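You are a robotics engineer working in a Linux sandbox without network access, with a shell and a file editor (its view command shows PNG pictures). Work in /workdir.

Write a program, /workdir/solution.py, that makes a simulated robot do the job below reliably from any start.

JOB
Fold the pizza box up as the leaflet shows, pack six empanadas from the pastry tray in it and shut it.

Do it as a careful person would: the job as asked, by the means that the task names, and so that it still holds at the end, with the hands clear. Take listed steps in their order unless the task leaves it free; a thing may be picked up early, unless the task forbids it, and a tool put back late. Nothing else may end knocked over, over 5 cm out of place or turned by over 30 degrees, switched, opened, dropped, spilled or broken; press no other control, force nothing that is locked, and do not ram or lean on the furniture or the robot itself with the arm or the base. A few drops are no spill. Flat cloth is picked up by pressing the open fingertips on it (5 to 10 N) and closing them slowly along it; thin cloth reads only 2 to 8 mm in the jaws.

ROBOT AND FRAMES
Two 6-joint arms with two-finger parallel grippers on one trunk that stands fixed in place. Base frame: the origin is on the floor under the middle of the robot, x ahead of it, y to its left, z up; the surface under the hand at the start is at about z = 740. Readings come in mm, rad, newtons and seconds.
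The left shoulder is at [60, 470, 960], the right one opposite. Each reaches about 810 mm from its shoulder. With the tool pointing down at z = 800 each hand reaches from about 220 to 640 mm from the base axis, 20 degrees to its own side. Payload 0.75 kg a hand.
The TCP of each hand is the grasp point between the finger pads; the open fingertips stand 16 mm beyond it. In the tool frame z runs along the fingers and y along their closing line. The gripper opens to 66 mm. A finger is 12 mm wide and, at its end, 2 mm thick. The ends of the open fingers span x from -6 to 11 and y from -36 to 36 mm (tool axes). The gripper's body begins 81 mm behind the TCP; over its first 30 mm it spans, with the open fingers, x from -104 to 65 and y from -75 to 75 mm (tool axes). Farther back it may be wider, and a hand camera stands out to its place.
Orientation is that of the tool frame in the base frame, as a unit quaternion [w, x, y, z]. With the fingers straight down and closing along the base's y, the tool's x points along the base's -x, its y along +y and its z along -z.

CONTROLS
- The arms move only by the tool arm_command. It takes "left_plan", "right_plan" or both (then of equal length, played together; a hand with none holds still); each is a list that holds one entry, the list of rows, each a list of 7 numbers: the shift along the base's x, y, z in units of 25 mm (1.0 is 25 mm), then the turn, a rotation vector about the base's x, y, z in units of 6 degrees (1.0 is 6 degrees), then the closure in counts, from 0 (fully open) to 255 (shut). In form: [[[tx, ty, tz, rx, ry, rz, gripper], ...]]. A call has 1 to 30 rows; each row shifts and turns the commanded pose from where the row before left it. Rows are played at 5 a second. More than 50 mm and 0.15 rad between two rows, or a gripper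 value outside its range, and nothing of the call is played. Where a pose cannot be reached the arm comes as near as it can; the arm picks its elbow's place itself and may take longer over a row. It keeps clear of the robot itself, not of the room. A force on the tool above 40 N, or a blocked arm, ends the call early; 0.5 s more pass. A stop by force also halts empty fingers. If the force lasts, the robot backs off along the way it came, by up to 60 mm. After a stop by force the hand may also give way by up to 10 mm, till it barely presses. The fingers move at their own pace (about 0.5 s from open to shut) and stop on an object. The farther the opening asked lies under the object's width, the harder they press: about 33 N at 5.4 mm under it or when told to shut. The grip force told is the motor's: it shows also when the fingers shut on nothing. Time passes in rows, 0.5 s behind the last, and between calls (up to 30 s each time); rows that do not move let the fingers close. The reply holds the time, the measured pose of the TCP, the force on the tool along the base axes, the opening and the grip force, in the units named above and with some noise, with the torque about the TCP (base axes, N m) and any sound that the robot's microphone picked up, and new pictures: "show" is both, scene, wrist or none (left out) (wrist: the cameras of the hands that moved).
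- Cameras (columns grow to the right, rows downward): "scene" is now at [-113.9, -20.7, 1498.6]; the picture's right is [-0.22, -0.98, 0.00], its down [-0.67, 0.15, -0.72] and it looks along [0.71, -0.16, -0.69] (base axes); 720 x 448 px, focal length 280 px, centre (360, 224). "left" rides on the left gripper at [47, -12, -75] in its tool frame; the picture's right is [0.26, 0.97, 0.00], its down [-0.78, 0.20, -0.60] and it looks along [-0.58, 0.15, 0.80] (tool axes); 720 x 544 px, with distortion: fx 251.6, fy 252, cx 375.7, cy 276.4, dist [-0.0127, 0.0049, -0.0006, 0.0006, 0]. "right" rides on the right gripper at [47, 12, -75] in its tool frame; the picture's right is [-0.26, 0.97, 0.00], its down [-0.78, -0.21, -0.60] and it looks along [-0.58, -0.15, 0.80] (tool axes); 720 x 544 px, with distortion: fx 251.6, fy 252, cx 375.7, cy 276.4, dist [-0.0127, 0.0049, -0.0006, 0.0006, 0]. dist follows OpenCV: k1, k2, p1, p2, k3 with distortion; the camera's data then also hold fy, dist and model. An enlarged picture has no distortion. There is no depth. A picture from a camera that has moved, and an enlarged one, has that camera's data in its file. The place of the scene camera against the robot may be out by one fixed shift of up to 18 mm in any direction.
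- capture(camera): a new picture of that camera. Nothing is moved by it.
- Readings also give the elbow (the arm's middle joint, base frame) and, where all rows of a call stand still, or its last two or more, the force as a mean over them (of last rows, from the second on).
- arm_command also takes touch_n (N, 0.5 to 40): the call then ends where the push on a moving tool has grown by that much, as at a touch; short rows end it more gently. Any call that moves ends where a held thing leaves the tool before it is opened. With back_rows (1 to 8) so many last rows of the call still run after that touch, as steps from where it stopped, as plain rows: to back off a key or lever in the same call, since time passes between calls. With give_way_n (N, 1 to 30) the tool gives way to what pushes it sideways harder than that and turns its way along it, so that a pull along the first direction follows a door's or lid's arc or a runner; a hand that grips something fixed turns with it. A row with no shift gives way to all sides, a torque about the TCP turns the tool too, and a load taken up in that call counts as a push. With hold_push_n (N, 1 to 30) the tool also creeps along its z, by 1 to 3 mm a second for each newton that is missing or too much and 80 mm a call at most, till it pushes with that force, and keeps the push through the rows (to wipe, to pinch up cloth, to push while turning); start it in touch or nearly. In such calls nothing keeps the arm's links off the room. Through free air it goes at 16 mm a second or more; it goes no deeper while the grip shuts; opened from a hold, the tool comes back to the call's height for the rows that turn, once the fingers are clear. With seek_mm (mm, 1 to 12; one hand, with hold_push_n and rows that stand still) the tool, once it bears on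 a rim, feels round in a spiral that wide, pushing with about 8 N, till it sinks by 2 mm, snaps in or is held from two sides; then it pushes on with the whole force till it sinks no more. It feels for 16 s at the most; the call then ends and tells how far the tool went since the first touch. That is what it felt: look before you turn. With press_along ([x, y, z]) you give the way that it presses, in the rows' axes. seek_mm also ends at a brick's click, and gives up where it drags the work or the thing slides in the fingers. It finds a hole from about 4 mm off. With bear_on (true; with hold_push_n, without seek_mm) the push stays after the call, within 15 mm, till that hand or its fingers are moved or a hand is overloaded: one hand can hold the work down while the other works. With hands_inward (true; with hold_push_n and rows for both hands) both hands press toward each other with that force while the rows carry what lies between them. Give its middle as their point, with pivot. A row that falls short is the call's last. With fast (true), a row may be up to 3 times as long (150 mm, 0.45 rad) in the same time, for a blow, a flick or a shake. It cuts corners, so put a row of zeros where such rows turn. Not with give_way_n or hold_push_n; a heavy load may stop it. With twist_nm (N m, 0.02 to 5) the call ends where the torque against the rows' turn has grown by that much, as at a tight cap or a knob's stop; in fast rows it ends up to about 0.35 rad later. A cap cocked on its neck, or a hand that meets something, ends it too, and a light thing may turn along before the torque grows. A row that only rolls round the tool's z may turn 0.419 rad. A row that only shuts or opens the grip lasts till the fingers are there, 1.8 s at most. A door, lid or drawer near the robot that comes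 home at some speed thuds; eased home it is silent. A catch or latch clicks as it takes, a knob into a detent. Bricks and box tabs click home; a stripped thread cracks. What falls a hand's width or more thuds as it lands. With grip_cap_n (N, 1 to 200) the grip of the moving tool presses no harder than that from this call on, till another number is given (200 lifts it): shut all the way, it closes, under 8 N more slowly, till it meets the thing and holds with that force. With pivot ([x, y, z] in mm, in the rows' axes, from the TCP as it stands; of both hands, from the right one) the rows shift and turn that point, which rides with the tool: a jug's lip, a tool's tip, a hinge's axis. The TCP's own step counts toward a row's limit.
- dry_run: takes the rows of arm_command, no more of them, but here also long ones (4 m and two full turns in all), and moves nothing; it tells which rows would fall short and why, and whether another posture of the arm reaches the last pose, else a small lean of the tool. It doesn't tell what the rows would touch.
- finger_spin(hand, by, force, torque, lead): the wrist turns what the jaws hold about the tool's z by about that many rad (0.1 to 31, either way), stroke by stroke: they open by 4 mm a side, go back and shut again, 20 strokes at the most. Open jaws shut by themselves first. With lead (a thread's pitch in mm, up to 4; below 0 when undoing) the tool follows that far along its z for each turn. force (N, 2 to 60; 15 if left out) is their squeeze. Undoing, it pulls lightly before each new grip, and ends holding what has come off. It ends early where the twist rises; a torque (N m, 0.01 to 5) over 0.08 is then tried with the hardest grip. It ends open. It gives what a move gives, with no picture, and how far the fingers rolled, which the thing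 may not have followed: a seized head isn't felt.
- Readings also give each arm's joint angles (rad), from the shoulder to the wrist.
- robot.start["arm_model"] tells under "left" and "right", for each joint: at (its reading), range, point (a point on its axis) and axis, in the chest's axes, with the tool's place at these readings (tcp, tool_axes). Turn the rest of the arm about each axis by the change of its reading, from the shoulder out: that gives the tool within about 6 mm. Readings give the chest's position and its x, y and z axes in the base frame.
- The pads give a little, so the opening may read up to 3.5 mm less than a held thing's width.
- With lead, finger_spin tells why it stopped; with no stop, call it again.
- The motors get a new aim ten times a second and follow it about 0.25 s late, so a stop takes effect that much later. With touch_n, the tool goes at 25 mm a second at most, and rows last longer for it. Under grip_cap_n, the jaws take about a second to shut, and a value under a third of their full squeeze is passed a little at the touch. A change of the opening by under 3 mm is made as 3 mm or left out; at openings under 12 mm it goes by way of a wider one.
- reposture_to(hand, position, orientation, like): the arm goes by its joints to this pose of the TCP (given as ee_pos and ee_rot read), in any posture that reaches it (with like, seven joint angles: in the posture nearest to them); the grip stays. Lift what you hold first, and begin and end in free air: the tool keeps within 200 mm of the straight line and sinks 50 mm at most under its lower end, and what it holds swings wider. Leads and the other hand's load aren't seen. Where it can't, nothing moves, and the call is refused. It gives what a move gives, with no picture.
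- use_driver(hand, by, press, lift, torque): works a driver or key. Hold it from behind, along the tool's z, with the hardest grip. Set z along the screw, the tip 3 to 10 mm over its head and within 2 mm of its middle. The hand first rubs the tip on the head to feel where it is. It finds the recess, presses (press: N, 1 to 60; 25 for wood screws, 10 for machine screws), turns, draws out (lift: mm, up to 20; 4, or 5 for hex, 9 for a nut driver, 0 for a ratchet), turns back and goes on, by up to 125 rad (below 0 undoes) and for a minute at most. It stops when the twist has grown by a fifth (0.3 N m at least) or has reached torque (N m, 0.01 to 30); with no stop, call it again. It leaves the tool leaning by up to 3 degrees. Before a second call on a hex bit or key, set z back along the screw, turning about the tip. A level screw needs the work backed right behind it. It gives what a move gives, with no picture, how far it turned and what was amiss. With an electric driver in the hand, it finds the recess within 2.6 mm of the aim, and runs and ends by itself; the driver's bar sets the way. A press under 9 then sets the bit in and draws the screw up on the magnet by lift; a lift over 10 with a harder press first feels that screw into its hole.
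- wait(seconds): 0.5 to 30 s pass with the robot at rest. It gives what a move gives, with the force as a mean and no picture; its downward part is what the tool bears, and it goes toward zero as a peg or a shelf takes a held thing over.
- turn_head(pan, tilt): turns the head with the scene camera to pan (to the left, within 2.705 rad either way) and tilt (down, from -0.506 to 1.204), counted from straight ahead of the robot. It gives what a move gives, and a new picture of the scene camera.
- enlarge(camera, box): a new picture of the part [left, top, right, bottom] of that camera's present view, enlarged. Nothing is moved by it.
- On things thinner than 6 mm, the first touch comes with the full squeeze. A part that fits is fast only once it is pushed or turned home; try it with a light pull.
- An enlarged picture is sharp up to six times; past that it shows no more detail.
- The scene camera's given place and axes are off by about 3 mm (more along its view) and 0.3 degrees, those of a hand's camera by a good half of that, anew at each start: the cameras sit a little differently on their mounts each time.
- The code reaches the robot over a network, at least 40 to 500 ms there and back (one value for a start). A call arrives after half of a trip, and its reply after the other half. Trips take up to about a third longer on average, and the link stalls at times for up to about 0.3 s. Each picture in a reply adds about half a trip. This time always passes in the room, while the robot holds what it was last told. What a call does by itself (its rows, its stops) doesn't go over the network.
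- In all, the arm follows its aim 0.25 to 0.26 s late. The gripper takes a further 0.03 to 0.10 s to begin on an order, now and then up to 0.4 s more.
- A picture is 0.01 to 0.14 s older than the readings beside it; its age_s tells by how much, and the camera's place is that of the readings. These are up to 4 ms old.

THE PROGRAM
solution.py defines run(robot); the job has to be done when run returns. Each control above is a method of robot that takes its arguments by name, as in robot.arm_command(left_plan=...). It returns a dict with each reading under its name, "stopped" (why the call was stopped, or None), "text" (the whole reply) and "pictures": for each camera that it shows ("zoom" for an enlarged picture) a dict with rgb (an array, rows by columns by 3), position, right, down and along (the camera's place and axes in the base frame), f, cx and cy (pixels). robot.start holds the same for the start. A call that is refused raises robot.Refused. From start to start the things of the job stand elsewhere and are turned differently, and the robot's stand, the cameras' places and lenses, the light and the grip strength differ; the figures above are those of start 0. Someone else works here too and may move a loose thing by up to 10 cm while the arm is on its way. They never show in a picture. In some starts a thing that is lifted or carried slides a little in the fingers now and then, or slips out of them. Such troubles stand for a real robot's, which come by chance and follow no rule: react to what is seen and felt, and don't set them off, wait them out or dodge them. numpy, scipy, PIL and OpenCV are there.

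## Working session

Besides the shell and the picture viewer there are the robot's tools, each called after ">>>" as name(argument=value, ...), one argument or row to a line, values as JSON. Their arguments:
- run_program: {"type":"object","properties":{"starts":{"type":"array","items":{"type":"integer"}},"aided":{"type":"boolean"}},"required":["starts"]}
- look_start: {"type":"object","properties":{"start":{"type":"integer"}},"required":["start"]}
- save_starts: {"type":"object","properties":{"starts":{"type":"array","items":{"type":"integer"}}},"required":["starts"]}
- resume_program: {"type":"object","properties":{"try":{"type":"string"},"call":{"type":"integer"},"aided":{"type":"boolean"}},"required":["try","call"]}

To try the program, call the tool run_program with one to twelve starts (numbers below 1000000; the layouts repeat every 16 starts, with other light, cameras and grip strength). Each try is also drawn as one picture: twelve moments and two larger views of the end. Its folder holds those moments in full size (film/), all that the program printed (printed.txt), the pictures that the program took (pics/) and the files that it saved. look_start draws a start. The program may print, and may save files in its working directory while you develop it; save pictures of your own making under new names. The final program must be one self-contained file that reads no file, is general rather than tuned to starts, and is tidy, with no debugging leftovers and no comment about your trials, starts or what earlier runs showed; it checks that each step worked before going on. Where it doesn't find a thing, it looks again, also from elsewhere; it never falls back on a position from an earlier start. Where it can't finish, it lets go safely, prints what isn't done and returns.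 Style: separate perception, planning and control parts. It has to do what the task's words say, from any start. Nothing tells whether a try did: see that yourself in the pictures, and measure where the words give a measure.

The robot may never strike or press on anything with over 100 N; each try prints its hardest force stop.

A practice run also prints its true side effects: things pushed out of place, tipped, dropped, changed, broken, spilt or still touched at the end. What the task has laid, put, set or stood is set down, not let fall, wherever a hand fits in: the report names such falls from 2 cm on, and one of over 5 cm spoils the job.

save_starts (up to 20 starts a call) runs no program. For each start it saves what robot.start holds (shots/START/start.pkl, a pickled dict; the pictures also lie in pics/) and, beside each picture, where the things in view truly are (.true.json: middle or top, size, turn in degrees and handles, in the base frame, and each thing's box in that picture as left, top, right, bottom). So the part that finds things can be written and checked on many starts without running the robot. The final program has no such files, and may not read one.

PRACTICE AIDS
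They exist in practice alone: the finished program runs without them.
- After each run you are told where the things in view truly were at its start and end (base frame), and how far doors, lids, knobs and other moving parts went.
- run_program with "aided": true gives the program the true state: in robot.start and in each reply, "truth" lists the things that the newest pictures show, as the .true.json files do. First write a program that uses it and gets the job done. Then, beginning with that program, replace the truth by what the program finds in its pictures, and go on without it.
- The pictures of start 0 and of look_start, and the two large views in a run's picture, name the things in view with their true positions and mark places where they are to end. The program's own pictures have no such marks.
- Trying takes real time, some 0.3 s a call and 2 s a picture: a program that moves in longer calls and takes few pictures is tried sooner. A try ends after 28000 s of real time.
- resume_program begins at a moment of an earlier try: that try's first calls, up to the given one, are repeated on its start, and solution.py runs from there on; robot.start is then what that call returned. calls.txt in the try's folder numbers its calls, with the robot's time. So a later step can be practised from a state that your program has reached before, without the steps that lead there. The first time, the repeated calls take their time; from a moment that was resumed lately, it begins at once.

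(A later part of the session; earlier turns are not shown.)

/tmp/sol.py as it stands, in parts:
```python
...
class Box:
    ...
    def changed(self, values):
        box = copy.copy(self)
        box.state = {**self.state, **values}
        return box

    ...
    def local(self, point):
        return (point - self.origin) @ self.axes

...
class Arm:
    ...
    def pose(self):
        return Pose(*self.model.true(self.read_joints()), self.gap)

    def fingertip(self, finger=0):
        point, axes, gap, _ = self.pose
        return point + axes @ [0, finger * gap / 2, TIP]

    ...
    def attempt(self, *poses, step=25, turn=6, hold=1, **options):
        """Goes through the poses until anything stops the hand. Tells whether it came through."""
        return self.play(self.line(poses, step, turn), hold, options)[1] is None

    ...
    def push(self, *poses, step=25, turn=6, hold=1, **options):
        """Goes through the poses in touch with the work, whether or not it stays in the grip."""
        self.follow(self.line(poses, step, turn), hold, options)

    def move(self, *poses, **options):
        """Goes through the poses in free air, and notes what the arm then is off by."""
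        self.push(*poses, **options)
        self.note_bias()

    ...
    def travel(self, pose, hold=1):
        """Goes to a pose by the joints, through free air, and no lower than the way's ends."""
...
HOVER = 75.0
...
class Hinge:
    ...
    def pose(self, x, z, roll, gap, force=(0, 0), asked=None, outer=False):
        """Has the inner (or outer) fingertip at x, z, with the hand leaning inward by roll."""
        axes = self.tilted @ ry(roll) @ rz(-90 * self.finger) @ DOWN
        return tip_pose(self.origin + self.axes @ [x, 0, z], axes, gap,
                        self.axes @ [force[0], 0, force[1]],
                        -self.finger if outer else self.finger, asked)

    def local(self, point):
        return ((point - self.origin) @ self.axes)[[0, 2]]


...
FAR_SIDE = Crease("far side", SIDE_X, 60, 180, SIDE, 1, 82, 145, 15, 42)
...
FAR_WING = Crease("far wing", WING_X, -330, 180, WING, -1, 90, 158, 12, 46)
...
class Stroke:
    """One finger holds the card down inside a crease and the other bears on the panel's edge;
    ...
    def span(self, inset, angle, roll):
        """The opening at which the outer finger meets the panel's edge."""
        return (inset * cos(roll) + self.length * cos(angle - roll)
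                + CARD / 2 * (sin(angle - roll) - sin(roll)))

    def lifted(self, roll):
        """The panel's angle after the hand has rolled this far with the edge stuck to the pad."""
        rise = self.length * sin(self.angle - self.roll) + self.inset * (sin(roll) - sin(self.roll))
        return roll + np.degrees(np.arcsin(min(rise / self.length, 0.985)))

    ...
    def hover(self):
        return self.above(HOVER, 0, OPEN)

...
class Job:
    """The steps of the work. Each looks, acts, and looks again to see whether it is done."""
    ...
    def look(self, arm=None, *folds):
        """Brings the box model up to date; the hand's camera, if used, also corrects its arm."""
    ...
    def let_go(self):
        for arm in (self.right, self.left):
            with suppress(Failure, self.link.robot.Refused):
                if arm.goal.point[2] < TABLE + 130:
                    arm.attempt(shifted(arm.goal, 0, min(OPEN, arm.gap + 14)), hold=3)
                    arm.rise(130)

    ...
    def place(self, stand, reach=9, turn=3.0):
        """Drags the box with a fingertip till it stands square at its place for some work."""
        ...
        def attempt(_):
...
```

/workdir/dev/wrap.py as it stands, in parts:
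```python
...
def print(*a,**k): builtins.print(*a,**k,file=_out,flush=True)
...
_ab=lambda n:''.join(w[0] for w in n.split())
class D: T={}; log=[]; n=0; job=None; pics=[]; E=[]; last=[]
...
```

```bash
cd /workdir; sed -n 312,325p src/50_arm.py; sed -n 1,16p src/60_plan.py; cat dev/wrap.py; cat dev/x8.py; cat dev/x7.py; cat dev/build.sh; ls runs | tail -5
```

```text
        self.follow(steps, hold, {})
        self.note_bias()

    def rise(self, height, gap=None):
        """Goes straight up till the TCP is at least this high over the table."""
        lift = max(0, TABLE + height - self.goal.point[2])
        self.move(shifted(self.goal, lift * UP, gap), grip_cap_n=200)


# =============================================================================
# Planning
# =============================================================================

HOVER = 75.0
PARKED = {"left": Pose(np.array([270.0, 560, 990]), rz(-90) @ DOWN, OPEN),
          "right": Pose(np.array([280.0, -720, 1000]), DOWN, OPEN)}
WAITING = Pose(np.array([360.0, -330, 1010]), DOWN, OPEN)

# Hand poses for learning what an arm's readings are out by: place in the box frame, and turns.
VIEWPOINTS = {
    "right": [((-60, -120, 240), 5, 5, 0), ((-30, -100, 115), 10, -10, 100),
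              ((-80, -120, 110), 30, 20, 35), ((-30, 95, 120), 0, 30, 10),
              ((40, 60, 120), -30, -20, -35), ((20, -20, 130), 25, -20, -80),
              ((60, -190, 125), 15, 0, -85)],
    "left": [((-40, 250, 145), -20, 10, -40), ((-80, 170, 125), -25, 0, -50),


# ---------------- dev wrapper ----------------
import pickle, sys, types, builtins, traceback, time as _time, os
_m=types.ModuleType('sol'); _m.__dict__.update(globals()); sys.modules['sol']=_m
for _c in list(globals().values()):
    if isinstance(_c,type) and _c.__module__==Job.__module__ and _c is not Job: _c.__module__='sol'
_out=open('out.txt','w')
def print(*a,**k): builtins.print(*a,**k,file=_out,flush=True)
np.set_printoptions(precision=1,suppress=True,linewidth=200)
_NAME={'left':'far','right':'near'}
def _name(n):
    n=n.replace('pizza box ','').replace('lid wing','wing').replace('lid flap','flap')
    return ' '.join(_NAME.get(w,w) for w in n.split())
_PIV={'pizza box':(0,0),'back wall':(0,-111.6),'front wall':(0,111.6),'far side':(126.5,0),'near side':(-126.5,0)}
def _truepose(T):
    a=[];b=[]
    for t in T:
        n=_name(t['name'])
        if n in _PIV: a.append(_PIV[n]); b.append(t.get('pivot',t['centre'])[:2])
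    if len(a)<3: return None
    a=np.array(a,float);b=np.array(b,float);a0,b0=a.mean(0),b.mean(0);H=(a-a0).T@(b-b0); y=np.degrees(np.arctan2(H[0,1]-H[1,0],H[0,0]+H[1,1]))
    return np.r_[b0-rz(y)[:2,:2]@a0,y]
_ab=lambda n:''.join(w[0] for w in n.split())
class D: T={}; log=[]; n=0; job=None; pics=[]; E=[]; last=[]
_call=Link.call
def call(self,name,**k):
    r=_call(self,name,**k); D.n+=1
    T=r.get('truth',[]); D.T.update({_name(t['name']):t['now'] for t in T if 'now' in t}); p=_truepose(T)
    if p is not None: D.T['pose']=p
    if name=='enlarge' or r['pictures']: D.last=T
    D.log.append((name,k,{a:b for a,b in r.items() if a!='pictures'},{a:{x:y for x,y in b.items() if x!='rgb'} for a,b in r['pictures'].items()}))
    if r.get('stopped'):
        s=r['stopped']; f=sys._getframe(); st=[]
        while f: st.append(f); f=f.f_back
        where=[f"{f.f_code.co_name}:{f.f_lineno}" for f in st if 'Job' in f.f_code.co_qualname][:1]
        print(f'   stop#{D.n}','held' if 'held thing' in s else s.split('(')[1][:62],*where)
    for l in r['text'].split('\n'):
        if 'out of reach' in l or 'heard' in l: print(f'   !!#{D.n}',l.replace('out of reach, approached as far as the arm can','OOR')[:130])
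    return r
Link.call=call
_track=track; CHEAT=True
def track(box,scene,wrist,folds):
    b,seen=_track(box,scene,wrist,folds); names=list({n:0 for a in folds for n in a})
    e=(np.array([b[k] for k in PLACE])-D.T['pose']) if 'pose' in D.T else ''
    s=' '.join(f"{_ab(n)}={b[n]:.0f}/{D.T.get(n,np.nan):.0f}" for n in names)
    w=f"w{agreement(b,seen):.2f} {seen.position-wrist.position}" if wrist else ''
    D.pics.append((D.n,dict(box.state),dict(b.state),D.job.camera.error.copy(),wrist and (wrist.position,wrist.axes),dict(D.T),folds,bool(wrist)))
    bad={n:D.T[n] for n in names if n in D.T and abs(b[n]-D.T[n])>7}
    print(f"  look#{D.n} {b['x']:.0f},{b['y']:.0f},{b['yaw']:.0f} e{e} s{agreement(b,scene):.2f}",w,s,'WRONG' if bad else '')
    return (b.changed(bad) if CHEAT else b),seen
_learn=Calibration.learn
def learn(self,S):
    _learn(self,S)
    if len(S)!=1: print('  learn',len(S),[round(float(norm(self.camera(a).position-b.position)),1) for a,b in S])
Calibration.learn=learn
def _wrapm(name,after=None):
    f=getattr(Job,name)
    def g(self,*a,**k):
        r=f(self,*a,**k); after(self,a,r); return r
    setattr(Job,name,g)
def _all(job):
    if 'truth' not in job.link.robot.start: return ''
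    r=job.link.call('capture',camera='scene'); return ' '.join(f"{_ab(n)}={v:.0f}" for n,v in sorted(D.T.items()) if n!='pose' and abs(v)>.9)+f" {D.T.get('pose')}"
_insist=Job.insist
def insist(self,attempt,tries,trouble):
    def a(c):
        try: return attempt(c)
        except Blocked as e: print('  BLOCKED',e,[f'{f.name}:{f.lineno}' for f in traceback.extract_tb(e.__traceback__)][1:4]); raise
    return _insist(self,a,tries,trouble)
Job.insist=insist
_wrapm('stroke',lambda s,a,r:print(f'  stroke {a[0].panel} aim {a[1]} sq {a[2]} full {r}'))
_place=Job.place
def place(self,*a):
    n=D.n; _place(self,*a)
    if D.n>n: print(f'  placed {a[0]} in {D.n-n}')
Job.place=place
_wrapm('look_at_tray',lambda s,a,r:print('  tray',s.tray.mean(0),s.tray[:,1].min().round(),'room',s.room))
_wrapm('calibrate',lambda s,a,r:print('  cal',a[0].hand,len(a[0].model.samples),np.degrees(a[0].model.values[:12]),a[0].model.values[12:]))
_wrapm('raise_front',lambda s,a,r:print('  raised',_all(s)))
_wrapm('push_inner_wall',lambda s,a,r:print('  pushed',_all(s)))
_wrapm('bring_lid_over',lambda s,a,r:print('  over',_all(s)))
_wrapm('tuck_and_press',lambda s,a,r:print('  tucked',_all(s)))
_wrapm('grip',lambda s,a,r:print('  grip',a[0].hand,a[0].gap,r,'lean',np.degrees(np.arcsin(a[1].axes[:2,2]))))
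def _emps(job):
    if 'truth' not in job.link.robot.start: return ''
    T=job.link.call('capture',camera='scene')['truth']; p=D.T['pose']; b=Box(*p)
    return [(*b.local(np.array(t['centre'])).round().astype(int).tolist(),int(wrap(t['yaw']-p[2],180)),t['tilt']) for t in T if t['name']=='empanada' and b.local(np.array(t['centre']))[1]<125],[t['centre'][:2] for t in T if 'tray' in t['name']]
_wrapm('carry',lambda s,a,r:print('  carry',a[0].hand,a[1].centre,r,_emps(s)))
_find=find_empanadas
def find_empanadas(view,centre,half):
    E=_find(view,centre,half); T=[t for t in D.last if t['name']=='empanada']
    if half==120:
        e=[e for e in E if norm(e.centre-centre)<35]
        if e and T: t=min(T,key=lambda t:norm(t['centre'][:2]-e[0].centre)); print('  hover err',e[0].centre-t['centre'][:2],round(wrap(e[0].yaw-t['yaw'],180)),'scene err',centre-t['centre'][:2])
        else: print('  hover',len(e))
    return E
def _save(job,i):
    rob=job.link.robot; rd=job.link.readings; job.link.robot=job.link.readings=None
    pickle.dump((job.__dict__,D.T),open(f'ck{i}.pkl','wb')); job.link.robot=rob; job.link.readings=rd
def run(robot):
    job=Job(robot); first=0; D.job=job
    if RESUME:
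        job.__dict__,D.T=pickle.load(open(RESUME,'rb')); job.link.robot=robot; job.link.readings=robot.start; first=int(RESUME[-5])+1
    steps=job.steps(); t0=_time.time()
    try:
        for i,(name,step) in list(enumerate(steps))[first:LAST+1]:
            print('==',name); step(); job.link.wait(.5); _save(job,i); n=D.n
            print(f'CK{i} call {n} t {job.link.readings["time_s"]:.0f} real {_time.time()-t0:.0f}',_all(job))
        print('DONE',_emps(job))
    except (Failure,robot.Refused) as e:
        print('FAILED',repr(e),[f'{f.name}:{f.lineno}' for f in traceback.extract_tb(e.__traceback__)][1:],_all(job)); job.let_go()
    except Exception: print(traceback.format_exc())
    print('END real',round(_time.time()-t0),'cpu',round(_time.process_time()))
    pickle.dump(D.log,open('log.pkl','wb')); pickle.dump(D.pics,open('looks.pkl','wb'))

def trial(job,crease,N,lat,g0,g1):
    arm=job.right; st=Stroke(job.box.changed({crease.panel:0.0}),crease,100); h=st.hinge; r0=st.roll
    def P(r,g,lat=0,sq=9,push=21,up=0,gap=None):
        gp=st.span(st.inset,st.lifted(r),r) if gap is None else gap
        axes=h.axes@ry(r)@rx(g)@rz(-90*h.finger)@DOWN
        return tip_pose(h.origin+h.axes@[st.inset,0,st.level+up+6*abs(sin(g))],axes,gp,h.axes@[lat,0,-push],h.finger,gp-sq)
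    A=lambda up,push=0:P(r0,g0,0,0,push,up,st.gap)
    arm.travel(A(HOVER)); arm.move(A(14)); arm.push(A(3),A(-.5),A(-.5,9),step=4)
    x,z=h.local(arm.fingertip(h.finger)); st.level=z-6*abs(sin(g0)); st.inset=min(x,st.inset+1)
    ok=arm.attempt(A(0,21),P(r0,g0,0,6),hold=4,grip_cap_n=8); S=[]
    x2,_=h.local(arm.fingertip(h.finger)); dx=x2-st.inset; st.inset=min(st.inset,x2+1)
    dz=lambda:h.local(arm.fingertip(-h.finger))[1]-h.local(arm.fingertip(h.finger))[1]; za=dz()
    def note():
        T=D.T[crease.panel]; S.append(f"{T:.1f}({sin(T)*crease.length-(dz()-za):.1f},{arm.gap:.0f},{arm.read('finger_force'):.0f})"); return T
    r=next(r for r in np.arange(0,9,.1) if st.lifted(r)>9.5)
    if ok: ok=arm.attempt(P(-1,g0,lat/2),P(r,g0,lat),hold=0)
    if ok: ok=arm.attempt(P(r,g0,lat),hold=2,grip_cap_n=N,show='wrist'); note()
    if ok and g1!=g0: ok=arm.attempt(*[P(r,g,lat) for g in np.linspace(g0,g1,9)[1:]],show='wrist'); note()
    for i in range(13):
        if not ok or D.T[crease.panel]<4 or D.T[crease.panel]>24: break
        r+=.7 if i<9 else 2; ok=arm.attempt(P(r,g1,lat),hold=0,show='wrist'); note()
    s=f"{_ab(crease.panel):3} N{N} lat{lat} g{g0},{g1} dx{dx:.1f} {' '.join(S)} {'' if ok else 'STOP'}"
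    with suppress(Blocked): arm.push(P(r-1,g1,0,0,5,0,66),P(r-2,g1,0,0,0,10,66),hold=0,grip_cap_n=200)
    arm.move(st.hover(),hold=2,grip_cap_n=200)
    m=job.look(arm,{crease.panel:np.arange(-3,80,3.0)}); print('T',s,'rest',round(D.T.get(crease.panel),1),f'#{D.n}')
def expt(job):
    for i,(c,stand) in enumerate(((FAR_SIDE,'far side'),(FAR_WING,'lid'))):
        for j,a in enumerate(((10,0,0,0),(17,6,0,0),(14,4,0,25),(14,4,-15,25),(14,4,15,15))):
            job.place(stand,18,6); job.right.travel(Stroke(job.box,c,70).hover(),hold=2)
            if j==0: job.look(job.right)
            try: trial(job,c,*a)
            except Blocked as e: print('BL',e); job.let_go(); job.look()
            if D.T[c.panel]>3: break
Job.steps=lambda self:[('survey',self.survey),('x',lambda:expt(self))]

VAR=[dict(n='E',N=14,P=21,lat=9,k=1.),dict(n='F',N=17,P=21,lat=9,k=.5),dict(n='G',N=13,P=17,lat=7,k=1.)]
def trial(job,crease,v):
    arm=job.right; st=Stroke(job.box.changed({crease.panel:0.0}),crease,100); h=st.hinge; r0=st.roll; st.PUSH=v['P']
    arm.travel(st.above(HOVER)); arm.move(st.above(14))
    arm.push(st.above(3),st.above(-0.5),st.above(-0.5,push=9),step=4)
    x,st.level=h.local(arm.fingertip(h.finger)); x0=x-st.inset; st.inset=min(x,st.inset+1)
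    sh=lambda r:v['k']*np.interp(r,[r0,1,13,45],[0,1.5,7,14])
    def P(r,sq=9):
        gap=st.span(st.inset,st.lifted(r),r); return h.pose(st.inset+sh(r),st.level,r,gap,(v['lat']*np.interp(r,[r0,1],[0,1]),-st.PUSH),gap-sq)
    ok=arm.attempt(st.above(0,push=st.PUSH),st.grip(),hold=4,grip_cap_n=8); S=[]
    def note():
        F=arm.read('force')@h.axes; xx,zz=h.local(arm.fingertip(h.finger)); T=D.T.get(crease.panel,np.nan)+(D.T['inner wall'] if crease is WALL_TOP else 0)
        S.append(f"[{T:.0f} g{arm.gap:.0f} n{arm.read('finger_force'):.0f} F{F[0]:.0f},{F[2]:.0f} x{xx-st.inset:.1f}]")
    x2,_=h.local(arm.fingertip(h.finger)); dx=x2-st.inset; st.inset=min(st.inset,x2+1)
    if ok: ok=arm.attempt(P(-1),P(1),hold=0)
    if ok: ok=arm.attempt(P(1),hold=2,grip_cap_n=v['N'],show='wrist'); note()
    if ok: ok=arm.attempt(*[P(r) for r in [*range(3,15,2),*range(15,46,3)]],hold=0,show='wrist'); note()
    s=f"{v['n']} {_ab(crease.panel):3} x{x0:.1f} dx{dx:.1f} {' '.join(S)} /{st.lifted(45):.0f} {'' if ok else 'STOP'}"
    with suppress(Blocked):
        if ok: h.origin=h.origin+h.axes[:,0]*np.clip(h.local(arm.fingertip(h.finger))[0]-st.inset,0,sh(45)); arm.push(*st.release(st.lifted(45),45)[1:],hold=0,grip_cap_n=12)
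    arm.move(st.hover(),hold=2,grip_cap_n=200)
    m=job.look(arm,{crease.panel:np.arange(-3,80,3.0)}); print('T',s,'rest',round(D.T.get(crease.panel),1),f'mv{m:.0f} #{D.n}')
def expt(job):
    k=int(abs(job.link.robot.start['right_joint angles'][0])*1e3)%3
    for i,(c,stand) in enumerate(((FAR_SIDE,'far side'),(NEAR_SIDE,'near side'),(WALL_TOP,'wall top'),(FAR_WING,'lid'),(NEAR_WING,'lid'),(LID_FLAP,'lid'))):
        for j in range(3):
            job.place(stand,18,6); job.right.travel(Stroke(job.box,c,70).hover(),hold=2)
            if j==0: job.look(job.right)
            try: trial(job,c,VAR[(i+k+j)%3])
            except Blocked as e: print('BL',e); job.let_go(); job.look()
            if D.T[c.panel]>5: break
Job.steps=lambda self:[('survey',self.survey),('x',lambda:expt(self))]
#!/bin/bash
# build.sh final | build.sh dev [last] [resume]
cd /workdir; cat src/[0-9]*.py > /tmp/sol.py
if [ "$1" = final ]; then cp /tmp/sol.py solution.py; else
( cat /tmp/sol.py; cat dev/wrap.py; echo "LAST=${2:-8}; RESUME='$3'"; [ -n "$4" ] && cat $4 ) > solution.py; fi
python3 -m py_compile solution.py
065_start6
065_start9
066_start5
066_start6
066_start9
```

View /workdir/start0/pics/000_scene.png

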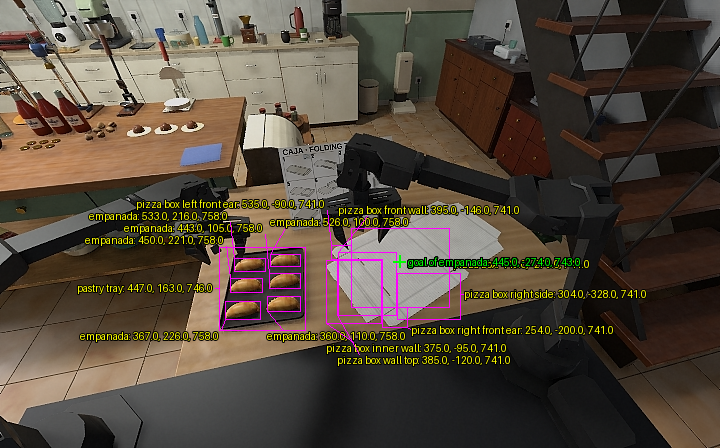

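```bash
cd /workdir; grep -h "^T " runs/066*/out.txt | cut -c1-260 | head -14
cat > dev/x9.py <<'EOF'

def trial(job,crease,r0,N,push):
    arm=job.right; st=Stroke(job.box.changed({crease.panel:0.0}),crease,100); h=st.hinge; st.gap=min(66,st.span(st.inset,0,-3)+3)
    A=lambda r,up,p=0,asked=None:h.pose(st.inset,st.level+up,r,st.gap,(0,-p),asked)
    arm.travel(A(-1,HOVER)); arm.move(A(-1,14)); arm.push(A(-1,3),A(-1,-.5),A(-1,-.5,9),step=4)
    x,st.level=h.local(arm.fingertip(h.finger)); st.inset=min(x,st.inset+1); S=[]
    zi=lambda:h.local(arm.fingertip(h.finger))[1]; zo=lambda:h.local(arm.fingertip(-h.finger))[1]
    ok=arm.attempt(A(-1,0,push),hold=1); z0=zi()
    ok=ok and arm.attempt(A((r0-1)/2,0,push),A(r0,0,push),hold=2); s0=f"zi{zi()-z0:.1f} zo{zo()-z0:.1f}"
    ok=ok and arm.attempt(A(r0,0,push,0),hold=6,grip_cap_n=N); s0+=f" | zi{zi()-z0:.1f} zo{zo()-z0:.1f} g{arm.gap:.0f}/{st.gap:.0f} x{h.local(arm.fingertip(h.finger))[0]-st.inset:.1f}"
    def note():
        T=D.T[crease.panel]; S.append(f"{T:.1f}({zo()-zi():.1f},{arm.gap:.0f})"); return T
    top=0
    for r in [-1.5,0,2,3.5,4.5,5.5,6.5,8,10,13]:
        if not ok: break
        gp=st.span(st.inset,st.lifted(r),r)
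        ok=arm.attempt(h.pose(st.inset,st.level,r,gp,(0,-push),max(0,gp-25)),hold=0,show='wrist'); T=note(); top=max(top,T)
        if T<top-4 or T>26: break
    s=f"{_ab(crease.panel):3} r{r0} N{N} {s0} : {' '.join(S)} {'' if ok else 'STOP'}"
    with suppress(Blocked): arm.push(h.pose(st.inset,st.level,r-2,60,(0,-5)),h.pose(st.inset,st.level+10,r-3,66),hold=0,grip_cap_n=200)
    arm.move(st.hover(),hold=2,grip_cap_n=200)
    m=job.look(arm,{crease.panel:np.arange(-3,80,3.0)}); print('T',s,'rest',round(D.T.get(crease.panel),1),f'#{D.n}')
def expt(job):
    for i,(c,stand) in enumerate(((FAR_SIDE,'far side'),(FAR_WING,'lid'))):
        for j,a in enumerate(((-4,9,18),(-5.5,9,18),(-4,14,21),(-5.5,14,21),(-7,12,21))):
            job.place(stand,18,6); job.right.travel(Stroke(job.box,c,70).hover(),hold=2)
            if j==0: job.look(job.right)
            try: trial(job,c,*a)
            except Blocked as e: print('BL',e); job.let_go(); job.look()
            if D.T[c.panel]>3: break
Job.steps=lambda self:[('survey',self.survey),('x',lambda:expt(self))]
EOF
bash dev/build.sh dev 1 '' dev/x9.py
```

```text
T fs  N10 lat0 g0,0 dx-2.3 9.0(0.3,58,8) 9.5(0.3,58,8) 10.6(0.3,58,8) 11.3(0.4,58,10) 12.1(0.3,58,9) 13.0(0.3,58,9) 13.3(-0.2,58,9) 0.0(-10.9,52,0)  rest 0.0 #59
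T fs  N17 lat6 g0,0 dx-0.4 0.3(-6.1,51,0)  rest 0.3 #76
T fs  N14 lat4 g0,25 dx-0.2 10.3(0.6,60,13) 0.1(-6.4,51,0)  rest 0.1 #88
T fs  N14 lat4 g-15,25 dx-0.7 0.4(-6.4,54,0) 0.4(-5.7,54,0)  rest 0.4 #100
T fs  N14 lat4 g15,15 dx-2.4 9.2(0.3,61,12) 9.1(-0.3,60,12) 9.7(-0.2,60,12) 10.3(-0.2,60,12) 11.4(-0.2,60,12) 11.4(-0.2,60,12) 12.2(-0.6,60,12) 0.0(-9.9,51,0)  rest 0.0 #124
T fw  N10 lat0 g0,0 dx-2.2 8.6(-0.4,60,9) 9.8(-0.4,60,9) 0.2(-6.4,51,2)  rest 0.2 #140
T fw  N17 lat6 g0,0 dx-3.2 8.9(0.2,59,16) 9.8(0.1,59,16) 10.8(0.2,59,15) 11.9(0.3,59,15) 12.6(0.2,59,15) 13.8(0.2,59,14) 14.0(0.1,59,16) 14.8(-0.2,59,16) 15.4(-0.5,58,15) 0.2(-9.9,50,0)  rest 0.2 #160
T fw  N14 lat4 g0,25 dx-0.1 9.8(0.5,62,12) 8.6(0.0,61,12) 9.2(-0.2,61,12) 10.2(-0.2,61,11) 11.0(-0.2,61,13) 12.0(-0.4,61,12) 12.5(-0.5,61,12) 0.8(-8.4,52,0)  rest 0.8 #186
T fw  N14 lat4 g-15,25 dx-3.5 9.8(0.7,59,13) 1.8(-3.7,51,0)  rest 1.8 #198
T fw  N14 lat4 g15,15 dx-3.1 10.4(1.0,60,13) 11.1(0.9,60,12) 11.9(0.8,60,12) 12.8(0.6,60,12) 13.2(0.6,60,12) 14.4(0.4,60,11) 15.2(0.4,60,12) 16.3(0.4,59,13) 16.8(0.0,59,12) 16.8(-0.1,59,12) 2.9(-9.8,49,0)  rest 2.9 #219
T fs  N10 lat0 g0,0 dx0.0 9.8(0.4,60,8) 10.5(0.5,60,8) 11.1(0.4,60,8) 12.3(0.5,60,8) 13.0(0.5,60,8) 14.0(0.3,59,9) 14.0(0.2,59,9) 0.0(-11.1,51,0)  rest 0.0 #64
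T fs  N17 lat6 g0,0 dx-0.1 8.6(-0.2,61,16) 8.8(-0.2,61,17) 9.7(-0.2,61,16) 10.6(-0.2,61,16) 11.6(-0.1,61,17) 12.7(-0.1,61,15) 13.3(-0.1,61,15) 14.5(-0.1,60,15) 15.1(-0.1,60,15) 0.0(-11.9,54,0)  rest 0.0 #84
T fs  N14 lat4 g0,25 dx-0.8 9.9(0.6,60,13) 7.7(-0.7,58,12) 8.4(-0.8,58,11) 0.9(-7.0,52,0)  rest 0.9 #98
T fs  N14 lat4 g-15,25 dx-1.1 1.1(-5.6,52,0) 1.1(-4.7,52,0)  rest 1.1 #110
```

>>> run_program(
  starts=[5,6,0,3],
  aided=true,
)

```text
start 5: the program ran to its end; ended at 564 s after 315 calls; force stops 0; side effects: none; picture: runs/067_start5/film.png
truly, at the start (base frame, mm): pizza box middle [397.0, -354.0, 741.0], turned 180.0 degrees; empanada middle [448.0, -16.0, 758.0], turned -89.0 degrees; pizza box inside top [397.0, -356.0, 743.0], turned 180.0 degrees; empanada middle [531.0, -18.0, 758.0], turned -96.0 degrees; empanada middle [368.0, 103.0, 758.0], turned -88.0 degrees; empanada middle [365.0, -13.0, 758.0], turned -95.0 degrees; empanada middle [534.0, 98.0, 758.0], turned -90.0 degrees; empanada middle [451.0, 100.0, 758.0], turned -94.0 degrees; pizza box front wall middle [397.0, -218.0, 741.0], turned to -0.0 degrees (shut 90.0, open 0.0); pizza box wall top middle [397.0, -190.0, 741.0], turned to -0.0 degrees (shut 90.0, open 0.0); pizza box inner wall middle [397.0, -163.0, 741.0], turned to 0.0 degrees (shut 90.0, open 0.0); pizza box right front ear middle [246.0, -216.0, 741.0], turned to 0.0 degrees (shut 90.0, open 0.0); pizza box right side middle [245.0, -354.0, 741.0], turned to 0.0 degrees (shut 90.0, open 0.0); pizza box left front ear middle [548.0, -217.0, 741.0], turned to 0.0 degrees (shut 90.0, open 0.0); pizza box left side middle [548.0, -354.0, 741.0], turned to 0.0 degrees (shut 90.0, open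 0.0); pastry tray middle [450.0, 42.0, 746.0], turned -92.0 degrees
truly, at the end (base frame, mm): pizza box middle [413.0, -332.0, 742.0], turned 180.0 degrees; empanada middle [448.0, -16.0, 758.0], turned -89.0 degrees; pizza box inside top [413.0, -334.0, 743.0], turned 180.0 degrees; empanada middle [531.0, -18.0, 758.0], turned -96.0 degrees; empanada middle [368.0, 103.0, 758.0], turned -88.0 degrees; empanada middle [365.0, -13.0, 758.0], turned -95.0 degrees; empanada middle [534.0, 98.0, 758.0], turned -90.0 degrees; empanada middle [451.0, 100.0, 758.0], turned -94.0 degrees; pizza box left lid wing middle [552.0, -604.0, 742.0], turned to 0.1 degrees (shut 90.0, open 0.0); pizza box lid middle [411.0, -600.0, 741.0], turned to 0.0 degrees (shut 90.0, open 0.0); pizza box lid flap middle [410.0, -726.0, 742.0], turned to 0.1 degrees (shut 90.0, open 0.0); pizza box left back ear middle [563.0, -469.0, 742.0], turned to 0.3 degrees (shut 90.0, open 0.0); pizza box back wall middle [412.0, -469.0, 742.0], turned to -0.0 degrees (shut 90.0, open 0.0); pizza box right lid wing middle [269.0, -602.0, 742.0], turned to 0.0 degrees (shut 90.0, open 0.0); pizza box left side middle [564.0, -333.0, 742.0], turned to 0.2 degrees (shut 90.0, open 0.0); pizza box right back ear middle [261.0, -467.0, 742.0], turned to 0.0 degrees (shut 90.0, open 0.0)
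truly, parts that move: pizza box front wall turns from 90 (shut) to 0 (open) degrees: -0 at the start, -0 to 0.1 on the way, -0 at the end; pizza box wall top turns from 90 (shut) to 0 (open) degrees: -0 at the start, -0 to -0 on the way, -0 at the end; pizza box inner wall turns from 90 (shut) to 0 (open) degrees: 0 at the start, 0 to 0 on the way, 0 at the end; pizza box right front ear turns from 90 (shut) to 0 (open) degrees: 0 at the start, 0 to 0 on the way, 0 at the end; pizza box right side turns from 90 (shut) to 0 (open) degrees: 0 at the start, 0 to 0 on the way, 0 at the end; pizza box left front ear turns from 90 (shut) to 0 (open) degrees: 0 at the start, 0 to 0.1 on the way, 0.1 at the end; pizza box left side turns from 90 (shut) to 0 (open) degrees: 0 at the start, 0 to 16.1 on the way, 0.2 at the end; pizza box lid turns from 90 (shut) to 0 (open) degrees: 0 at the start, 0 to 0 on the way, 0 at the end

start 6: the program ran to its end; ended at 554 s after 311 calls; force stops 0; side effects: none; picture: runs/067_start6/film.png
truly, at the start (base frame, mm): pizza box middle [403.0, -372.0, 741.0], turned -178.0 degrees; empanada middle [327.0, -11.0, 758.0], turned -92.0 degrees; pizza box inside top [403.0, -374.0, 743.0], turned -178.0 degrees; empanada middle [421.0, 96.0, 758.0], turned -93.0 degrees; empanada middle [256.0, 112.0, 758.0], turned -91.0 degrees; empanada middle [410.0, -19.0, 758.0], turned -99.0 degrees; empanada middle [338.0, 104.0, 758.0], turned -97.0 degrees; empanada middle [245.0, -3.0, 758.0], turned -98.0 degrees; pastry tray middle [333.0, 46.0, 746.0], turned -95.0 degrees; pizza box front wall middle [398.0, -236.0, 741.0], turned to -0.0 degrees (shut 90.0, open 0.0); pizza box wall top middle [397.0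, -208.0, 741.0], turned to -0.0 degrees (shut 90.0, open 0.0); pizza box inner wall middle [396.0, -181.0, 741.0], turned to 0.0 degrees (shut 90.0, open 0.0); pizza box right side middle [251.0, -378.0, 741.0], turned to 0.0 degrees (shut 90.0, open 0.0); pizza box left side middle [554.0, -367.0, 741.0], turned to 0.0 degrees (shut 90.0, open 0.0); pizza box back wall middle [407.0, -508.0, 741.0], turned to -0.0 degrees (shut 90.0, open 0.0); pizza box right front ear middle [247.0, -240.0, 741.0], turned to 0.0 degrees (shut 90.0, open 0.0)
truly, at the end (base frame, mm): pizza box middle [408.0, -318.0, 742.0], turned 180.0 degrees; empanada middle [327.0, -11.0, 758.0], turned -92.0 degrees; pizza box inside top [408.0, -320.0, 743.0], turned 180.0 degrees; empanada middle [421.0, 96.0, 758.0], turned -93.0 degrees; empanada middle [256.0, 112.0, 758.0], turned -91.0 degrees; empanada middle [410.0, -19.0, 758.0], turned -99.0 degrees; empanada middle [338.0, 104.0, 758.0], turned -97.0 degrees; empanada middle [245.0, -3.0, 758.0], turned -98.0 degrees; pizza box left lid wing middle [550.0, -589.0, 742.0], turned to 0.1 degrees (shut 90.0, open 0.0); pizza box lid middle [408.0, -585.0, 741.0], turned to 0.0 degrees (shut 90.0, open 0.0); pizza box lid flap middle [408.0, -712.0, 742.0], turned to 0.1 degrees (shut 90.0, open 0.0); pizza box left back ear middle [559.0, -454.0, 742.0], turned to 0.3 degrees (shut 90.0, open 0.0); pizza box back wall middle [408.0, -454.0, 742.0], turned to -0.0 degrees (shut 90.0, open 0.0); pizza box right lid wing middle [267.0, -589.0, 742.0], turned to 0.0 degrees (shut 90.0, open 0.0); pizza box left side middle [560.0, -318.0, 742.0], turned to 0.3 degrees (shut 90.0, open 0.0); pizza box right back ear middle [257.0,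 -454.0, 742.0], turned to 0.1 degrees (shut 90.0, open 0.0)
truly, parts that move: pizza box front wall turns from 90 (shut) to 0 (open) degrees: -0 at the start, -0 to 0.1 on the way, 0 at the end; pizza box wall top turns from 90 (shut) to 0 (open) degrees: -0 at the start, -0 to -0 on the way, -0 at the end; pizza box inner wall turns from 90 (shut) to 0 (open) degrees: 0 at the start, 0 to 0 on the way, 0 at the end; pizza box right side turns from 90 (shut) to 0 (open) degrees: 0 at the start, 0 to 0 on the way, 0 at the end; pizza box left side turns from 90 (shut) to 0 (open) degrees: 0 at the start, 0 to 13 on the way, 0.3 at the end; pizza box back wall turns from 90 (shut) to 0 (open) degrees: -0 at the start, -0.1 to -0 on the way, -0 at the end; pizza box right front ear turns from 90 (shut) to 0 (open) degrees: 0 at the start, 0 to 0 on the way, 0 at the end; pizza box left front ear turns from 90 (shut) to 0 (open) degrees: 0 at the start, 0 to 0.2 on the way, 0.2 at the end

start 0: the program ran to its end; ended at 611 s after 333 calls; force stops 0; side effects: none; picture: runs/067_start0/film.png
truly, at the start (base frame, mm): pizza box middle [445.0, -273.0, 741.0], turned -159.0 degrees; empanada middle [450.0, 221.0, 758.0], turned -95.0 degrees; pizza box inside top [445.0, -274.0, 743.0], turned -159.0 degrees; empanada middle [360.0, 110.0, 758.0], turned -96.0 degrees; empanada middle [443.0, 105.0, 758.0], turned -90.0 degrees; empanada middle [367.0, 226.0, 758.0], turned -89.0 degrees; empanada middle [526.0, 100.0, 758.0], turned -97.0 degrees; empanada middle [533.0, 216.0, 758.0], turned -91.0 degrees; pastry tray middle [447.0, 163.0, 746.0], turned -93.0 degrees; pizza box right front ear middle [254.0, -200.0, 741.0],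 turned to 0.0 degrees (shut 90.0, open 0.0); pizza box inner wall middle [375.0, -95.0, 741.0], turned to 0.0 degrees (shut 90.0, open 0.0); pizza box wall top middle [385.0, -120.0, 741.0], turned to -0.0 degrees (shut 90.0, open 0.0); pizza box front wall middle [395.0, -146.0, 741.0], turned to -0.0 degrees (shut 90.0, open 0.0); pizza box right side middle [304.0, -328.0, 741.0], turned to 0.0 degrees (shut 90.0, open 0.0); pizza box left front ear middle [535.0, -90.0, 741.0], turned to 0.0 degrees (shut 90.0, open 0.0)
truly, at the end (base frame, mm): pizza box middle [423.0, -326.0, 742.0], turned 172.0 degrees; empanada middle [450.0, 221.0, 758.0], turned -95.0 degrees; pizza box inside top [422.0, -328.0, 743.0], turned 172.0 degrees; empanada middle [360.0, 110.0, 758.0], turned -96.0 degrees; empanada middle [443.0, 105.0, 758.0], turned -90.0 degrees; empanada middle [367.0, 226.0, 758.0], turned -89.0 degrees; empanada middle [526.0, 100.0, 758.0], turned -97.0 degrees; empanada middle [533.0, 216.0, 758.0], turned -91.0 degrees; pizza box left lid wing middle [523.0, -615.0, 742.0], turned to 0.1 degrees (shut 90.0, open 0.0); pizza box lid middle [383.0, -591.0, 741.0], turned to 0.0 degrees (shut 90.0, open 0.0); pizza box lid flap middle [365.0, -716.0, 742.0], turned to 0.1 degrees (shut 90.0, open 0.0); pizza box left back ear middle [552.0, -483.0, 742.0], turned to 0.4 degrees (shut 90.0, open 0.0); pizza box back wall middle [402.0, -461.0, 742.0], turned to -0.0 degrees (shut 90.0, open 0.0); pizza box right lid wing middle [243.0, -573.0, 742.0], turned to 0.0 degrees (shut 90.0, open 0.0); pizza box left side middle [572.0, -348.0, 742.0], turned to 0.0 degrees (shut 90.0, open 0.0); pizza box right back ear middle [253.0, -438.0, 742.0], turned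 to 0.0 degrees (shut 90.0, open 0.0)
truly, parts that move: pizza box right front ear turns from 90 (shut) to 0 (open) degrees: 0 at the start, 0 to 0 on the way, 0 at the end; pizza box inner wall turns from 90 (shut) to 0 (open) degrees: 0 at the start, 0 to 0 on the way, 0 at the end; pizza box wall top turns from 90 (shut) to 0 (open) degrees: -0 at the start, -0 to -0 on the way, 0 at the end; pizza box front wall turns from 90 (shut) to 0 (open) degrees: -0 at the start, -0 to 0.1 on the way, 0 at the end; pizza box right side turns from 90 (shut) to 0 (open) degrees: 0 at the start, 0 to 0 on the way, 0 at the end; pizza box left front ear turns from 90 (shut) to 0 (open) degrees: 0 at the start, 0 to 0.2 on the way, 0.2 at the end; pizza box right lid wing turns from 90 (shut) to 0 (open) degrees: 0 at the start, 0 to 0 on the way, 0 at the end; pizza box right back ear turns from 90 (shut) to 0 (open) degrees: 0 at the start, 0 to 0 on the way, 0 at the end

start 3: the program ran to its end; ended at 372 s after 213 calls; force stops 0; side effects: none; picture: runs/067_start3/film.png
truly, at the start (base frame, mm): pizza box middle [447.0, -328.0, 741.0], turned -178.0 degrees; empanada middle [448.0, 58.0, 758.0], turned -75.0 degrees; pizza box inside top [447.0, -330.0, 743.0], turned -178.0 degrees; empanada middle [367.0, 41.0, 758.0], turned -81.0 degrees; empanada middle [529.0, 75.0, 758.0], turned -82.0 degrees; empanada middle [506.0, 189.0, 758.0], turned -76.0 degrees; empanada middle [343.0, 155.0, 758.0], turned -74.0 degrees; empanada middle [424.0, 172.0, 758.0], turned -80.0 degrees; pastry tray middle [437.0, 115.0, 746.0], turned -78.0 degrees; pizza box right front ear middle [291.0, -197.0, 741.0], turned to 0.0 degrees (shut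 90.0, open 0.0); pizza box wall top middle [440.0, -164.0, 741.0], turned to -0.0 degrees (shut 90.0, open 0.0); pizza box inner wall middle [439.0, -137.0, 741.0], turned to 0.0 degrees (shut 90.0, open 0.0); pizza box front wall middle [442.0, -192.0, 741.0], turned to -0.0 degrees (shut 90.0, open 0.0); pizza box right side middle [296.0, -334.0, 741.0], turned to 0.0 degrees (shut 90.0, open 0.0); pizza box left front ear middle [592.0, -185.0, 741.0], turned to 0.0 degrees (shut 90.0, open 0.0); pizza box right back ear middle [302.0, -470.0, 741.0], turned to 0.0 degrees (shut 90.0, open 0.0)
truly, at the end (base frame, mm): pizza box middle [426.0, -333.0, 742.0], turned 179.0 degrees; empanada middle [448.0, 58.0, 758.0], turned -75.0 degrees; pizza box inside top [426.0, -335.0, 743.0], turned 179.0 degrees; empanada middle [367.0, 41.0, 758.0], turned -81.0 degrees; empanada middle [529.0, 75.0, 758.0], turned -82.0 degrees; empanada middle [506.0, 189.0, 758.0], turned -76.0 degrees; empanada middle [343.0, 155.0, 758.0], turned -74.0 degrees; empanada middle [424.0, 172.0, 758.0], turned -80.0 degrees; pizza box left lid wing middle [561.0, -606.0, 743.0], turned to 5.4 degrees (shut 90.0, open 0.0); pizza box lid middle [420.0, -600.0, 741.0], turned to 0.0 degrees (shut 90.0, open 0.0); pizza box lid flap middle [418.0, -727.0, 742.0], turned to 0.0 degrees (shut 90.0, open 0.0); pizza box left back ear middle [574.0, -472.0, 742.0], turned to 0.1 degrees (shut 90.0, open 0.0); pizza box back wall middle [423.0, -469.0, 742.0], turned to -0.0 degrees (shut 90.0, open 0.0); pizza box right lid wing middle [279.0, -601.0, 742.0], turned to 0.0 degrees (shut 90.0, open 0.0); pizza box left side middle [577.0, -336.0, 742.0], turned to 0.1 degrees (shut 90.0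, open 0.0); pizza box right back ear middle [272.0, -466.0, 742.0], turned to 0.0 degrees (shut 90.0, open 0.0)
truly, parts that move: pizza box right front ear turns from 90 (shut) to 0 (open) degrees: 0 at the start, 0 to 0 on the way, 0 at the end; pizza box wall top turns from 90 (shut) to 0 (open) degrees: -0 at the start, -0 to -0 on the way, -0 at the end; pizza box inner wall turns from 90 (shut) to 0 (open) degrees: 0 at the start, 0 to 0 on the way, 0 at the end; pizza box front wall turns from 90 (shut) to 0 (open) degrees: -0 at the start, -0 to -0 on the way, 0 at the end; pizza box right side turns from 90 (shut) to 0 (open) degrees: 0 at the start, 0 to 0.1 on the way, 0.1 at the end; pizza box left front ear turns from 90 (shut) to 0 (open) degrees: 0 at the start, 0 to 0.3 on the way, 0.3 at the end; pizza box right back ear turns from 90 (shut) to 0 (open) degrees: 0 at the start, 0 to 0.1 on the way, 0 at the end; pizza box lid turns from 90 (shut) to 0 (open) degrees: 0 at the start, 0 to 0.1 on the way, 0 at the end
```

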